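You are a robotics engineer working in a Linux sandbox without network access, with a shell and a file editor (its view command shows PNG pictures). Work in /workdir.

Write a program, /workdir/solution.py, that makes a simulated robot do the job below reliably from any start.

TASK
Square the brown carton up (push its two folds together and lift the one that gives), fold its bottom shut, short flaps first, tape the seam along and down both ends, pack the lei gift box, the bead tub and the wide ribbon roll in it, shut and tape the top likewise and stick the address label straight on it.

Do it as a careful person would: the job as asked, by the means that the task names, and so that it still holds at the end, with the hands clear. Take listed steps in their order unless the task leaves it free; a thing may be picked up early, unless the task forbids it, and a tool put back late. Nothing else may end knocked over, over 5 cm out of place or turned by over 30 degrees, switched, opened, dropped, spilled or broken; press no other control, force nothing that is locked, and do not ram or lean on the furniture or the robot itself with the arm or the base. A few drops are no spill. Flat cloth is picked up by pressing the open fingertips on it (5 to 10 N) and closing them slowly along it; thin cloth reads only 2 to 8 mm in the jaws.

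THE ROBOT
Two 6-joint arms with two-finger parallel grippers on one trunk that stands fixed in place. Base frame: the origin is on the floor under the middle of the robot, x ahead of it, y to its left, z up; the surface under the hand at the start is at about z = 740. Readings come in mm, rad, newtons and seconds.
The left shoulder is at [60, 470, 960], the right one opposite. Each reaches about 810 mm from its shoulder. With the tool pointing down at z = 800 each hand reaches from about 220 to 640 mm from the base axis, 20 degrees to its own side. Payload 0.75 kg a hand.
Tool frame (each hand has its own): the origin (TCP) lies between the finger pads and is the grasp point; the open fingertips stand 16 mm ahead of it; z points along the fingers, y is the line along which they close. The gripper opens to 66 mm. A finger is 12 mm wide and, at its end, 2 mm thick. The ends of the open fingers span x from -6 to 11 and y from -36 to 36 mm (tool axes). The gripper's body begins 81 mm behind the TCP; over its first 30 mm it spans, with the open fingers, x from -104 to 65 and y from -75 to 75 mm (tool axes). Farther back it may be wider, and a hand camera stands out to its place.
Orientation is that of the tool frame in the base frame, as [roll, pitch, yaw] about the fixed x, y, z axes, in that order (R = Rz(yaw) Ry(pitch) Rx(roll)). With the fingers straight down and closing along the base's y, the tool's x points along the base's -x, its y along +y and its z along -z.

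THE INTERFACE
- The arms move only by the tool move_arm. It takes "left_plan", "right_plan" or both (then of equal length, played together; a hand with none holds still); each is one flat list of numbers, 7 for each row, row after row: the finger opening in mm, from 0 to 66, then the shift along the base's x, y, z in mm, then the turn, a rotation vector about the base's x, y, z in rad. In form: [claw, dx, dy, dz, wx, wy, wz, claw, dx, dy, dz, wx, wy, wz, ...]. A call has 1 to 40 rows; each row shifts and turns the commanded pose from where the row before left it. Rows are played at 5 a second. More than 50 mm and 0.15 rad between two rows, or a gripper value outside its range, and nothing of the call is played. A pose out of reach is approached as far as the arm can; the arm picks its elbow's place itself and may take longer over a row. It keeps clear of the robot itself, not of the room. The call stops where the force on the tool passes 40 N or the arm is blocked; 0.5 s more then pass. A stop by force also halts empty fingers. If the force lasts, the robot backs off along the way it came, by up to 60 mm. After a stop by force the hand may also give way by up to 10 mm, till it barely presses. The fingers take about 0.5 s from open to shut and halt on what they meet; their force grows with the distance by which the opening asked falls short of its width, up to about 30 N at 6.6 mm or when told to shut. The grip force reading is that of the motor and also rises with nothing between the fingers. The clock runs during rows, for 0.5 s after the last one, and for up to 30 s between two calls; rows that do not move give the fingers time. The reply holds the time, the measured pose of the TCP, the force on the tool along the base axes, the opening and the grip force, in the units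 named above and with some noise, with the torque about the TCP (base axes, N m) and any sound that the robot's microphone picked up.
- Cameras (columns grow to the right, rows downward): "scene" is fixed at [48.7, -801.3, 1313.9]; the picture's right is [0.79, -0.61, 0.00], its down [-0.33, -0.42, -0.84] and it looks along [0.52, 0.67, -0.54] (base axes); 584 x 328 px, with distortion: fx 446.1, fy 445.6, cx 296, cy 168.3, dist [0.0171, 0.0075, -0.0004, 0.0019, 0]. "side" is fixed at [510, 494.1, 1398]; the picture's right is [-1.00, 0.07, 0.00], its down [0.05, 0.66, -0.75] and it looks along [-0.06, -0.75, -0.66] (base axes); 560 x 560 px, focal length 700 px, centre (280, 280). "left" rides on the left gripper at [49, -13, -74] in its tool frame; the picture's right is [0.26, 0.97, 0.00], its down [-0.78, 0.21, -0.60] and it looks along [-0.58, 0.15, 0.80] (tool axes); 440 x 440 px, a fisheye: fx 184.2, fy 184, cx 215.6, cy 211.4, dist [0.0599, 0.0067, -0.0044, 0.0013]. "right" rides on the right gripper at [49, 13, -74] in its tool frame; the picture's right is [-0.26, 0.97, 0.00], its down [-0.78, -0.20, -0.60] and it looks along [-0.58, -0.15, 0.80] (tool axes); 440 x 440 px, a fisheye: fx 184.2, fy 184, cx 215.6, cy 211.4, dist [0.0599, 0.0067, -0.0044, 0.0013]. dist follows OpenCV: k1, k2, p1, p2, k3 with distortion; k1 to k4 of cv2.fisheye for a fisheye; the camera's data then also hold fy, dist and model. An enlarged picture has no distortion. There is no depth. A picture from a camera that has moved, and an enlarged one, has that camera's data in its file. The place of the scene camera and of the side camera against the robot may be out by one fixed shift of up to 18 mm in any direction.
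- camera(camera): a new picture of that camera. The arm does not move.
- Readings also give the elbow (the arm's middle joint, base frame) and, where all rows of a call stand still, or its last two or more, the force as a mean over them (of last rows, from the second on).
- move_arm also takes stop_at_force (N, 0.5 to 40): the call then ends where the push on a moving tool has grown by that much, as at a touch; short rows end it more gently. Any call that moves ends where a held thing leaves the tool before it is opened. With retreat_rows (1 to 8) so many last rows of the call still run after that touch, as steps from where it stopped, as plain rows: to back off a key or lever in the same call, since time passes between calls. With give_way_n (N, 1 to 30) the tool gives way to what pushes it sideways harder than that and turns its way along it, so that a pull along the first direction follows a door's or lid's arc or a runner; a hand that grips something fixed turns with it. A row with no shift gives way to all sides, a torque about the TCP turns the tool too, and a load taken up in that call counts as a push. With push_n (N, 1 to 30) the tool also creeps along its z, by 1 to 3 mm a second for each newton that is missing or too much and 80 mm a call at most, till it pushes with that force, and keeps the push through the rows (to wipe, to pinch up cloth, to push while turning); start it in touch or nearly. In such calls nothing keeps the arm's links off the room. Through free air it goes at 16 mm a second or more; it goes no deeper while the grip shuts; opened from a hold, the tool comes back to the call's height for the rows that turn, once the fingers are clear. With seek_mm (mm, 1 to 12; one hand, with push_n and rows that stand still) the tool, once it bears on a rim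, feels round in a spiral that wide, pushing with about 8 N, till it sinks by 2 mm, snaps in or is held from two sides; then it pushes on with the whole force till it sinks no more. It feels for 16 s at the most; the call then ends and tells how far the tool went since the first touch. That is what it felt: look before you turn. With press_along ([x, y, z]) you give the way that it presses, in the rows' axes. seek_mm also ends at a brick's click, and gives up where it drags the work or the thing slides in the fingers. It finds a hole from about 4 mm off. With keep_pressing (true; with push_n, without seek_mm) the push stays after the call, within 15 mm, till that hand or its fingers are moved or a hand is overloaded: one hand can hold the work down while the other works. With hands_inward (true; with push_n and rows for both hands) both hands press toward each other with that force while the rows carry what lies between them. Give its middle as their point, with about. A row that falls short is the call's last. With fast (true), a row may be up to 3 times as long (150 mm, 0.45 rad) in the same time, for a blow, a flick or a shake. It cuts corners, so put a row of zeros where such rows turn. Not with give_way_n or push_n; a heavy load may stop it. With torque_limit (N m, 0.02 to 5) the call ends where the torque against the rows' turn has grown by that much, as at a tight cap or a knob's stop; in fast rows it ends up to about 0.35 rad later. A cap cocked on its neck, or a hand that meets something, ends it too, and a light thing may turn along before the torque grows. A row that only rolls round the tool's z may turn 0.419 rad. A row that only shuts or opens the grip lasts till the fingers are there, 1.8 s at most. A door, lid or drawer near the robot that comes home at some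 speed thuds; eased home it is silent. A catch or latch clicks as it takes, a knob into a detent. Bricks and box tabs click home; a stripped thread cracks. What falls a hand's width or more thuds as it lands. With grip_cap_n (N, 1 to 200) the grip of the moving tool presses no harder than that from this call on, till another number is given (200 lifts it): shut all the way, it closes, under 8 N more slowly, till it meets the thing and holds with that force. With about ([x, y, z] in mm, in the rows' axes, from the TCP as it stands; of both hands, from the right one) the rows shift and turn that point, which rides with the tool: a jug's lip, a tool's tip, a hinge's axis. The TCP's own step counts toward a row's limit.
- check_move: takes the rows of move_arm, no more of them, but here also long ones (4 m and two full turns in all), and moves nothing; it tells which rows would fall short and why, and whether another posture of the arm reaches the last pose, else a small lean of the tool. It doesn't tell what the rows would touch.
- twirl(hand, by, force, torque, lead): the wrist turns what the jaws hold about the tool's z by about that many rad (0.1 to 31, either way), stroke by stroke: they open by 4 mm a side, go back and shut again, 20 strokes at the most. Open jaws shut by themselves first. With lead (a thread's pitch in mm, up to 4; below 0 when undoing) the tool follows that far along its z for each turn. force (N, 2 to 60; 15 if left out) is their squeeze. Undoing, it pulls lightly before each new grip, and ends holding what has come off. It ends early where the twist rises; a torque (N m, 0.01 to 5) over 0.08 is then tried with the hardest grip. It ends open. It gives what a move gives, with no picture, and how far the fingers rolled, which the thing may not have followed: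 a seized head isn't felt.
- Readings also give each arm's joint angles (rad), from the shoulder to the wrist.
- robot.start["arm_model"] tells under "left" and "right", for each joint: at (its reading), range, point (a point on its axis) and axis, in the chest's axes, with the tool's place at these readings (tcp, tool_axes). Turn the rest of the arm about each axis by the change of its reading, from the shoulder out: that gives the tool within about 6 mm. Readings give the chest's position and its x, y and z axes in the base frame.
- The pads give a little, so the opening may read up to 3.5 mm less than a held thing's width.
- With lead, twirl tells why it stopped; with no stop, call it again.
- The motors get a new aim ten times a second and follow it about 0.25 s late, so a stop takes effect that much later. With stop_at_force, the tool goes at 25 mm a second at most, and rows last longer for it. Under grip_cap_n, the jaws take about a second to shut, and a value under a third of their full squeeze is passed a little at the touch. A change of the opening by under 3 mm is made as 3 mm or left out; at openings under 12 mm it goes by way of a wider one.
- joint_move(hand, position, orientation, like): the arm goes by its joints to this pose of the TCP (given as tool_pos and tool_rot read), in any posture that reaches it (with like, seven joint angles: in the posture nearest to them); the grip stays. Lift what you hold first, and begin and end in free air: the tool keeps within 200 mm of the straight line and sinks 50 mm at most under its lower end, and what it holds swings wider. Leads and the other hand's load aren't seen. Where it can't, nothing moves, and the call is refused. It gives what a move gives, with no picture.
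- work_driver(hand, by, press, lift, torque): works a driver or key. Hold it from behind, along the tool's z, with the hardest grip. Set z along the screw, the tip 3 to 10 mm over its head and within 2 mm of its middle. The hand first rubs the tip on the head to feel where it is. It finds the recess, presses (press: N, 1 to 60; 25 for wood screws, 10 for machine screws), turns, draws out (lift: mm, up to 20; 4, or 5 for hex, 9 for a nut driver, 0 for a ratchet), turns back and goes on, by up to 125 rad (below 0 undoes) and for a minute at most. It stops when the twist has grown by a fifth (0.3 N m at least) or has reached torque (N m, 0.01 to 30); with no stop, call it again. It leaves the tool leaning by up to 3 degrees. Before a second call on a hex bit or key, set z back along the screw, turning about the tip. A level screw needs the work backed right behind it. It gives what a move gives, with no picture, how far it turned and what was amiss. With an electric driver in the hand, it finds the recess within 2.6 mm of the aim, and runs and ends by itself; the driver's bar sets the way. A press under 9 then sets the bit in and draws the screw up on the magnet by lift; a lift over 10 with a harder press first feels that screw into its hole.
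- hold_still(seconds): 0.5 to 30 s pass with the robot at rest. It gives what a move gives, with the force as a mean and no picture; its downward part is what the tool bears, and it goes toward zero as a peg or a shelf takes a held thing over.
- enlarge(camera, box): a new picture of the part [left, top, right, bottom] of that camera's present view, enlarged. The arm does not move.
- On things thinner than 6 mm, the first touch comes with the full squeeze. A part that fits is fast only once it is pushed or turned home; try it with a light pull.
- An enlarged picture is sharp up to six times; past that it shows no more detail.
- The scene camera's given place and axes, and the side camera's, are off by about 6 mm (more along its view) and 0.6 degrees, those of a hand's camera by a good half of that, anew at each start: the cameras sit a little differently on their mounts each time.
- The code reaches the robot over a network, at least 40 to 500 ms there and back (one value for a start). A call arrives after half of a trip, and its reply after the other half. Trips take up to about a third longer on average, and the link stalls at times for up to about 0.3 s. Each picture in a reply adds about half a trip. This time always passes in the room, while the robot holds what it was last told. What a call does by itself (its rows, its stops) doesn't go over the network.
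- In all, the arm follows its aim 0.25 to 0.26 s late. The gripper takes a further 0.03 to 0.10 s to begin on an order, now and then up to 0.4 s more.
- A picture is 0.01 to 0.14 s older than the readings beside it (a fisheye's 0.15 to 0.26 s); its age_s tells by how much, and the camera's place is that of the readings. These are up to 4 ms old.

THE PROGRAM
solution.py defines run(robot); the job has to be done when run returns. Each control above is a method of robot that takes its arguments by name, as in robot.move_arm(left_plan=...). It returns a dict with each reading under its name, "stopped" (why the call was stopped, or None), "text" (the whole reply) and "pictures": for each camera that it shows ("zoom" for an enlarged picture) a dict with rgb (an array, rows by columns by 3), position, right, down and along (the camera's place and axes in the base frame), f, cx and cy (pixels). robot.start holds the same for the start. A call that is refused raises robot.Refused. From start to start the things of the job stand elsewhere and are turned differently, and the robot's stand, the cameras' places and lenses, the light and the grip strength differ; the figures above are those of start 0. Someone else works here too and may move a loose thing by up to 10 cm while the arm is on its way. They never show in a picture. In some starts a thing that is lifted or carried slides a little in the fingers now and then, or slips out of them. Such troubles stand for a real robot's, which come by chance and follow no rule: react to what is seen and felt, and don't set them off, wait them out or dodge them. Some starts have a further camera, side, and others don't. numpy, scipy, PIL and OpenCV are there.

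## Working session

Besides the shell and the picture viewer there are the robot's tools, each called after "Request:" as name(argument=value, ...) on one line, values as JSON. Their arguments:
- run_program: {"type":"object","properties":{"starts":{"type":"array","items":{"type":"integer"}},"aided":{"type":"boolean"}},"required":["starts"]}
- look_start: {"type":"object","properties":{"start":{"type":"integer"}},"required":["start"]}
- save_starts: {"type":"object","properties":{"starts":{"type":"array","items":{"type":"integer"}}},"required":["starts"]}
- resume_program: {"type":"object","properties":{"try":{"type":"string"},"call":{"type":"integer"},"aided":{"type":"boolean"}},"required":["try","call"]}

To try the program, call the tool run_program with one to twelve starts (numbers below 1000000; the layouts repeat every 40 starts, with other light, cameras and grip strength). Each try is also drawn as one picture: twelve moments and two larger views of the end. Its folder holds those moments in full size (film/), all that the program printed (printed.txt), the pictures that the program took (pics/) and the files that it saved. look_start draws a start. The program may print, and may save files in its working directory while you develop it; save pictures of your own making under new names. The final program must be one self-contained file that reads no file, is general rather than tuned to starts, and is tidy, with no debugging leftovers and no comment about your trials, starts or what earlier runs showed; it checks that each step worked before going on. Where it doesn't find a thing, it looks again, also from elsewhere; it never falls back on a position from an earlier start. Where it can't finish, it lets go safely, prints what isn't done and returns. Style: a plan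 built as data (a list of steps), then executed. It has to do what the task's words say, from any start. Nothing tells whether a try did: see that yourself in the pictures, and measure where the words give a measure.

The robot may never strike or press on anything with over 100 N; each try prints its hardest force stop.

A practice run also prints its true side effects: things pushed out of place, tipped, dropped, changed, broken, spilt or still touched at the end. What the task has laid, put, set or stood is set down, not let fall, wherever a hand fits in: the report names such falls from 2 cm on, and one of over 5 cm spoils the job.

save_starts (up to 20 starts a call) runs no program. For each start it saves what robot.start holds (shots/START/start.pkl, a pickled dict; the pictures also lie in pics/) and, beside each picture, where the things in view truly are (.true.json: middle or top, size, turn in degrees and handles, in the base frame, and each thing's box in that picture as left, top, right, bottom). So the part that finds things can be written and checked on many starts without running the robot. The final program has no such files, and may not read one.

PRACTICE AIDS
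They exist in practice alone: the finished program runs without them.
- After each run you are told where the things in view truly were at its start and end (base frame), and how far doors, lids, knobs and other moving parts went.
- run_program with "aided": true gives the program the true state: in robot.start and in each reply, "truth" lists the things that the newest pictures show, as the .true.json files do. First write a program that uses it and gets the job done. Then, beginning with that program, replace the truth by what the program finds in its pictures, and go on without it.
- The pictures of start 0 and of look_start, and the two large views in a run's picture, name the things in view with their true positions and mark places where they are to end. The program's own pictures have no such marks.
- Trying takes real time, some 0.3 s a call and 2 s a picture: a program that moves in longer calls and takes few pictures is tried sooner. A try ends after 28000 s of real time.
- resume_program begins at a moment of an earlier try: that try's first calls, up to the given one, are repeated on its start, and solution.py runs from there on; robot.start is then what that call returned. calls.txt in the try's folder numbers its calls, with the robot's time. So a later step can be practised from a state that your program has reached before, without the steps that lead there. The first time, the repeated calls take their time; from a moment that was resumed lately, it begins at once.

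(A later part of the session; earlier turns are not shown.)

View /workdir/tmp/m.png

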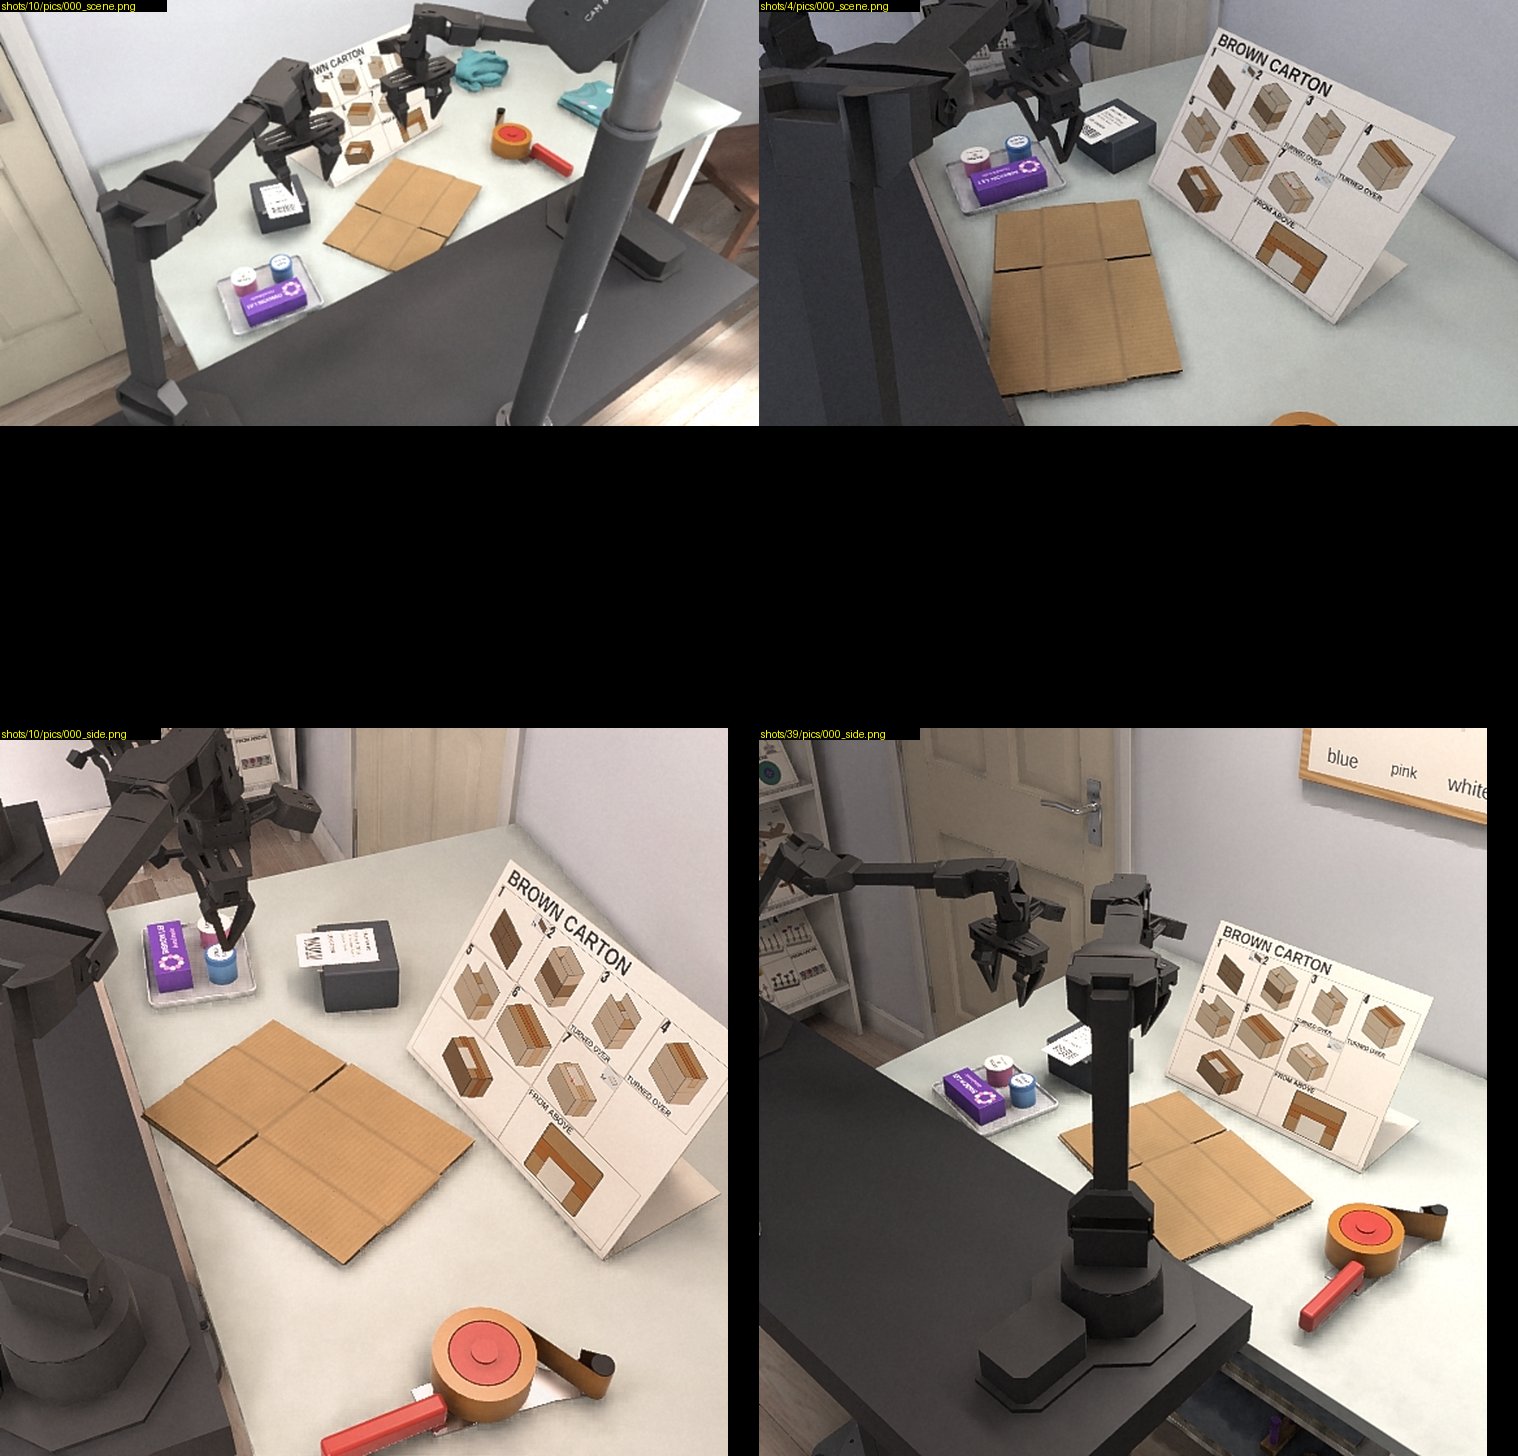

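```bash
cd /workdir && wc -l src/*.py
```

```text
  112 src/a_geom.py
  256 src/b_arm.py
  290 src/c_room.py
   92 src/d_sight.py
  302 src/e_eyes.py
  839 src/f_job.py
   51 src/g_plan.py
 1942 total
```

```bash
cd /workdir && cat src/a_geom.py src/b_arm.py
```

```text
import numpy as np
from scipy.spatial.transform import Rotation

# ---------------------------------------------------------------- geometry

UP = np.array([0.0, 0.0, 1.0])


def vec(*values):
    return np.array(values, float)


def length(v):
    return np.linalg.norm(v, axis=-1)


def unit(v):
    return np.asarray(v, float) / length(v)[..., None]


def points(x, y, z):
    return np.stack(np.broadcast_arrays(x, y, z), -1).astype(float)


def rot(rotvec):
    return Rotation.from_rotvec(rotvec).as_matrix()


def rotvec(matrix):
    return Rotation.from_matrix(matrix).as_rotvec()


def axis_turn(degrees, i, j):
    angle = np.radians(degrees)
    R = np.zeros(np.shape(angle) + (3, 3)) + np.eye(3)
    R[..., i, i] = R[..., j, j] = np.cos(angle)
    R[..., j, i], R[..., i, j] = np.sin(angle), -np.sin(angle)
    return R


def rot_x(degrees):
    return axis_turn(degrees, 1, 2)


def rot_y(degrees):
    return axis_turn(degrees, 2, 0)


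def rot_z(degrees):
    return axis_turn(degrees, 0, 1)


def lean(heading, tilt, roll=0):
    """Tool axes for fingers that lean from straight down toward a heading (degrees)."""
    return rot_z(heading) @ rot_y(180 - tilt) @ rot_z(roll)


def aimed(along, closing):
    """Tool axes for fingers that point along one direction and close about along another."""
    z = unit(along)
    x = unit(np.cross(closing, z))
    return np.stack(np.broadcast_arrays(x, np.cross(z, x), z), -1)


def bearing(v):
    return np.degrees(np.arctan2(v[..., 1], v[..., 0]))


def wrap(degrees, period=360):
    return (degrees + period / 2) % period - period / 2


def grid(*ranges):
    """All combinations of the values, as one row for each range."""
    return np.array(np.meshgrid(*ranges, indexing="ij"), float).reshape(len(ranges), -1)


class Frame:
    """A rigid pose, or an array of them; calling it maps its own coordinates into the outer frame."""

    def __init__(self, p=(0, 0, 0), R=np.eye(3)):
        self.p, self.R = np.array(p, float), np.array(R, float)

    def __call__(self, *point):
        return self.p + self.way(*point)

    def way(self, *direction):
        direction = np.asarray(direction[0], float) if len(direction) == 1 else points(*direction)
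        return direction @ self.R.T if self.R.ndim == 2 else (self.R @ direction[..., None])[..., 0]

    def __matmul__(self, other):
        return Frame(self(other.p), self.R @ other.R)

    def inverse(self):
        back = Frame(R=np.swapaxes(self.R, -1, -2))
        return Frame(-back.way(self.p), back.R)

    def shifted(self, shift):
        return Frame(self.p + shift, self.R)

    def toward(self, other, part):
        turn = rot(part * rotvec(other.R @ self.R.T))
        return Frame(self.p + part * (other.p - self.p), turn @ self.R)

    @property
    def yaw(self):
        return bearing(self.R[..., 0])


def placed(own_point, at, R):
    """The pose with these axes that has its own point at a place."""
    return Frame(at - Frame(R=R).way(own_point), R)
from a_geom import *
import re
from dataclasses import dataclass, field, replace

# ---------------------------------------------------------------- the arms

HANDS = ("left", "right")
OTHER = dict(zip(HANDS, HANDS[::-1]))
SHOULDER = {"left": vec(60, 470, 960), "right": vec(60, -470, 960)}
UPPER_ARM, FOREARM, HAND, CRANK = 305.85, 300.0, 199.7, 0.196
JOINT_RANGE = np.array([[-3.054, 3.054], [-1.815, 1.2217], [0.035, 3.107],
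                        [-3.054, 3.054], [-1.8326, 2.199], [-3.054, 3.054]])
JOINT_SIGNS = {"left": vec(-1, 1, 1, -1, 1, -1), "right": np.ones(6)}
STIFFNESS = vec(65, 265, 227, 78, 37, 10.4) * 1e3   # N mm per rad
SAG = vec(0, 1.87, 2, 12, 10, 0) * 1e-6            # rad per N mm of the arm's own weight
FRICTION = vec(1, 3, 5.6, 4.6, 5, 4) * 1e-3         # rad that a moving joint trails by
LOAD_FRICTION = vec(0, 1.45, 0, 0, 0, 0) * 1e-6     # more of it, per N mm of weight


HOOK = [lambda *a: None]   # note(
def note(*a): return HOOK[0](*a)


class Trouble(Exception):
    """A step did not come out as it should."""


def chain(hand, q):
    """The tool's pose, and each joint's place and axis."""
    d = np.moveaxis(np.degrees(q), -1, 0)
    waist = rot_z(d[0])
    elbow = SHOULDER[hand] + (waist @ rot_y(d[1] + np.degrees(CRANK)))[..., 2] * UPPER_ARM
    forearm = waist @ rot_y(d[1] + d[2]) @ rot_z(d[3])
    wrist = elbow + forearm[..., 2] * FOREARM
    R = forearm @ rot_y(d[4]) @ rot_z(d[5])
    places = np.broadcast_arrays(SHOULDER[hand], SHOULDER[hand], elbow, wrist, wrist, wrist)
    axes = np.broadcast_arrays(UP, waist[..., 1], waist[..., 1], forearm[..., 2], forearm[..., 1], R[..., 2])
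    return Frame(wrist + R[..., 2] * HAND, R), np.array(places), np.array(axes)


def posture(hand, pose, flip=1):
    """The joint angles that give a tool pose, with the wrist bent one way or the other, and the reach left."""
    w = pose(0, 0, -HAND) - SHOULDER[hand]
    spare = UPPER_ARM + FOREARM - length(w)
    d = np.clip(length(w), 10, UPPER_ARM + FOREARM - 0.01)
    rise = np.arccos((UPPER_ARM ** 2 + d * d - FOREARM ** 2) / (2 * UPPER_ARM * d))
    bend = np.arccos((d * d - UPPER_ARM ** 2 - FOREARM ** 2) / (2 * UPPER_ARM * FOREARM))
    q = [np.radians(bearing(w)), np.arctan2(length(w[..., :2]), w[..., 2]) - rise - CRANK, bend + CRANK]
    M = rot_y(-np.degrees(q[1] + q[2])) @ rot_z(-np.degrees(q[0])) @ pose.R
    q += [np.arctan2(flip * M[..., 1, 2], flip * M[..., 0, 2]), flip * np.arccos(np.clip(M[..., 2, 2], -1, 1)),
          np.arctan2(flip * M[..., 2, 1], -flip * M[..., 2, 0])]
    return np.stack(q, -1), spare


def torques(places, axes, point, force, joints=6):
    """Joint torques (N mm) of a force at a point that the first so many joints carry."""
    torque = np.einsum("ij,ij->i", axes, np.cross(point - places, force))
    torque[joints:] = 0
    return torque


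def own_weight(tool, places, axes):
    shoulder, _, elbow, wrist = places[:4]
    return (torques(places, axes, 0.3 * shoulder + 0.7 * elbow, -7.85 * UP, 2)
            + torques(places, axes, 0.4 * elbow + 0.6 * wrist, -7.26 * UP, 3)
            + torques(places, axes, tool(-10, 0, -120), -9.32 * UP))


@dataclass
class Aim:
    """Where a tool is to be, how far open, and with what force it is to push there."""
    pose: Frame = None
    grip: float = None
    push: np.ndarray = field(default_factory=lambda: np.zeros(3))
    carton: object = None   # the carton as it will be by then, where the move changes it
    flip: int = 1           # the way that the wrist is bent
    q: np.ndarray = None    # the joint angles, where the arm is to go there by its joints


class Arm:
    """Turns aims into rows, making up for the soft joints' sag and friction."""

    camera_error = Frame()                  # how its camera sits, against how it is said to
    contact = vec(0, 0, 12)                 # where in the tool frame its pushes act
    load, load_at = 0.0, vec(0, 0, 0)       # the weight that it carries, and where
    cargo, holds = np.zeros((0, 4)), 0.0    # that thing as balls in the tool frame, and its width

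    def __init__(self, hand, reading):
        self.hand = hand
        self.offset = np.zeros(6)   # true joint angles less their readings
        self.read(reading)
        self.restart(self.width, sagging=0.6)

    def empty(self):
        self.contact, self.load, self.cargo, self.holds = Arm.contact, Arm.load, Arm.cargo, Arm.holds

    def read(self, reading):
        get = lambda name: reading[f"{self.hand}_{name}"]
        self.reading = Frame(get("tool_pos"), Rotation.from_euler("xyz", get("tool_rot")).as_matrix())
        self.force = np.array(reading.get(f"{self.hand}_mean force") or get("force"), float)
        self.width = get("width")
        self.joints = np.delete(get("joint angles"), 2) * JOINT_SIGNS[self.hand]

    @property
    def pose(self):
        """Where the tool truly is."""
        true, read = (chain(self.hand, q)[0] for q in (self.joints + self.offset, self.joints))
        return true @ read.inverse() @ self.reading

    def restart(self, grip, sagging=0.0):
        """Take the measured pose as the commanded one, as the robot does after a stop."""
        self.q = self.loaded = self.joints + self.offset
        self.aim = Aim(self.pose, min(grip, 66), flip=np.sign(self.q[4]))
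        sag = sagging * SAG * own_weight(*chain(self.hand, self.q))
        self.command = chain(self.hand, self.joints - sag)[0] if sagging else self.reading
        self.slack = np.zeros(6)
        self.trim = np.zeros(6)

    def rebase(self):
        """Keep the command as it is, now that the offsets are known."""
        command = self.command
        self.restart(self.aim.grip)
        self.command = command

    def crept(self, push):
        """Account for the way that the robot has crept by itself to push with a force."""
        way = unit(push)
        pose = self.aim.pose.shifted(way * (way @ (self.pose.p - self.aim.pose.p)))
        self.order(replace(self.aim, pose=pose, push=self.aim.push + push))
        self.command = self.command.shifted(way * (way @ (self.wanted.p - self.command.p)))

    def order(self, aim):
        """The opening and the pose to command for an aim."""
        self.q, spare = posture(self.hand, aim.pose, aim.flip) if aim.q is None else (aim.q, 0)
        self.aim = replace(aim, flip=np.sign(self.q[4]), q=None)
        if spare < 0:
            raise Trouble(f"a place is out of the {self.hand} arm's reach")
        tool, places, axes = chain(self.hand, self.q)
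        weight = own_weight(tool, places, axes)
        effort = (torques(places, axes, tool(self.contact), aim.push)
                  + torques(places, axes, tool(self.load_at), self.load * UP))
        loaded = self.q + self.trim + effort / STIFFNESS
        self.slack = np.clip(self.slack + (loaded - self.loaded) / 0.004, -1, 1)
        self.loaded = loaded
        friction = FRICTION + LOAD_FRICTION * np.abs(weight)
        self.motors = loaded - self.offset - SAG * weight + 0.9 * friction * self.slack
        self.wanted = chain(self.hand, self.motors)[0]
        return aim.grip, self.wanted

    def row(self, grip, pose):
        shift, turn = pose.p - self.command.p, rotvec(pose.R @ self.command.R.T)
        shift *= min(1, 49.5 / (length(shift) + 1e-9))
        turn *= min(1, 0.149 / (length(turn) + 1e-9))
        self.command = Frame(self.command.p + shift, rot(turn) @ self.command.R)
        return [float(v) for v in (grip, *shift, *turn)]


class Arms:
    """Both arms, moved together through lists of aims."""

    def __init__(self, robot):
        self.robot = robot
        self.arm = {hand: Arm(hand, robot.start) for hand in HANDS}

    def __getitem__(self, hand):
        return self.arm[hand]

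    def move(self, speed=150, turn=35, wait=0, may_stop=False, touch=None, press=None, **paths):
        """Play left= and right= aims leg by leg, at so many mm and degrees a second."""
        paths = {h: list(p) if isinstance(p, list) else [p] for h, p in paths.items() if p}
        rows = {hand: [] for hand in paths}
        for leg in range(max(map(len, paths.values()))):
            legs, count = {}, 1
            for hand, path in paths.items():
                old = self[hand].aim
                new = path[leg] if leg < len(path) else old
                new = Aim(new) if isinstance(new, Frame) else new
                new = replace(new, pose=new.pose or old.pose, grip=old.grip if new.grip is None else new.grip)
                angle = np.degrees(length(rotvec(new.pose.R @ old.pose.R.T)))
                seconds = max(length(new.pose.p - old.pose.p) / speed, angle / turn, length(new.push - old.push) / 20)
                legs[hand], count = (old, self[hand].q, new), max(count, int(np.ceil(5 * seconds - 0.05)))
            for hand, (old, q, new) in legs.items():
                for part in np.arange(1, count + 1) / count:
                    rows[hand].append(self[hand].order(Aim(
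                        old.pose.toward(new.pose, part), new.grip, old.push + part * (new.push - old.push),
                        flip=old.flip, q=None if new.q is None else q + part * (new.q - q))))
        for hand in rows:
            rows[hand] += rows[hand][-1:] * wait
        if touch:
            return self.play(rows, True, stop_at_force=touch)
        if press is None:
            return self.play(rows, may_stop)
        done = self.play(rows, may_stop, push_n=float(np.linalg.norm(press)),
                         press_along=[float(v) for v in unit(press)])
        for hand in rows if done else ():
            self[hand].crept(np.array(press, float))
        return done

    def play(self, orders, may_stop=False, **options):
        """Send orders as rows. An empty hand that has only brushed past something goes on."""
        while any(orders.values()):
            reply = self.robot.move_arm(**options, **{
                f"{hand}_plan": [v for order in some[:40] for v in self[hand].row(*order)]
                for hand, some in orders.items()})
            why = reply["stopped"] or "".join(f"{key}: {reply[key]}" for key in reply if "out of reach" in key)
            brushed = re.search(r"row (\d+) \((\w+) hand\): the held thing left", why)
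            brushed = brushed and not self[brushed[2]].holds and int(brushed[1])
            for hand, arm in self.arm.items():
                arm.read(reply)
                if reply["stopped"]:
                    arm.command = arm.reading
                if why and not brushed and hand in orders:
                    arm.restart(orders[hand][0][0], sagging=0 if reply["stopped"] else 1)
                elif reply["stopped"] and hand not in orders:
                    self.robot.move_arm(**{f"{hand}_plan": arm.row(*arm.order(arm.aim)) + arm.row(*arm.order(arm.aim))})
            if why and not brushed:
                if may_stop:
                    return False
                raise Trouble("a move ended early: " + why)
            orders = {hand: some[min(brushed, len(some) - 1) if brushed else 40:] for hand, some in orders.items()}
        return True

    def swing(self, hand, aim):
        """Go a short way by the joints, as rows cannot where the wrist is straight."""
        arm = self[hand]
        arm.command = arm.order(aim)[1]
        reply = self.robot.joint_move(hand=hand, position=arm.command.p.tolist(),
                                      orientation=Rotation.from_matrix(arm.command.R).as_euler("xyz").tolist(),
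                                      like=np.insert(arm.motors * JOINT_SIGNS[hand], 2, 0).tolist())
        for each in self.arm.values():
            each.read(reply)
        if reply["stopped"]:
            arm.restart(aim.grip)
            raise Trouble("a move ended early: " + reply["stopped"])

    def rest(self, seconds):
        reply = self.robot.hold_still(seconds=seconds)
        for arm in self.arm.values():
            arm.read(reply)

    def squeeze(self, hand, force=200):
        """Shut the fingers with no more than this force."""
        arm = self[hand]
        self.play({hand: [arm.order(replace(arm.aim, grip=0))] * 6}, grip_cap_n=force)
        return arm.width

    def settle(self, *hands, within=1.5, tries=2):
        """Trim the commands until the free-standing tools read as aimed."""
        for _ in range(tries):
            off = [h for h in hands if np.linalg.norm(self[h].pose.p - self[h].aim.pose.p) > within]
            if not off:
                return
            for hand in off:
                arm = self[hand]
                arm.trim += 0.8 * np.clip(arm.q - posture(hand, arm.pose, arm.aim.flip)[0], -0.03, 0.03)
            self.move(**{hand: self[hand].aim for hand in off})
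```

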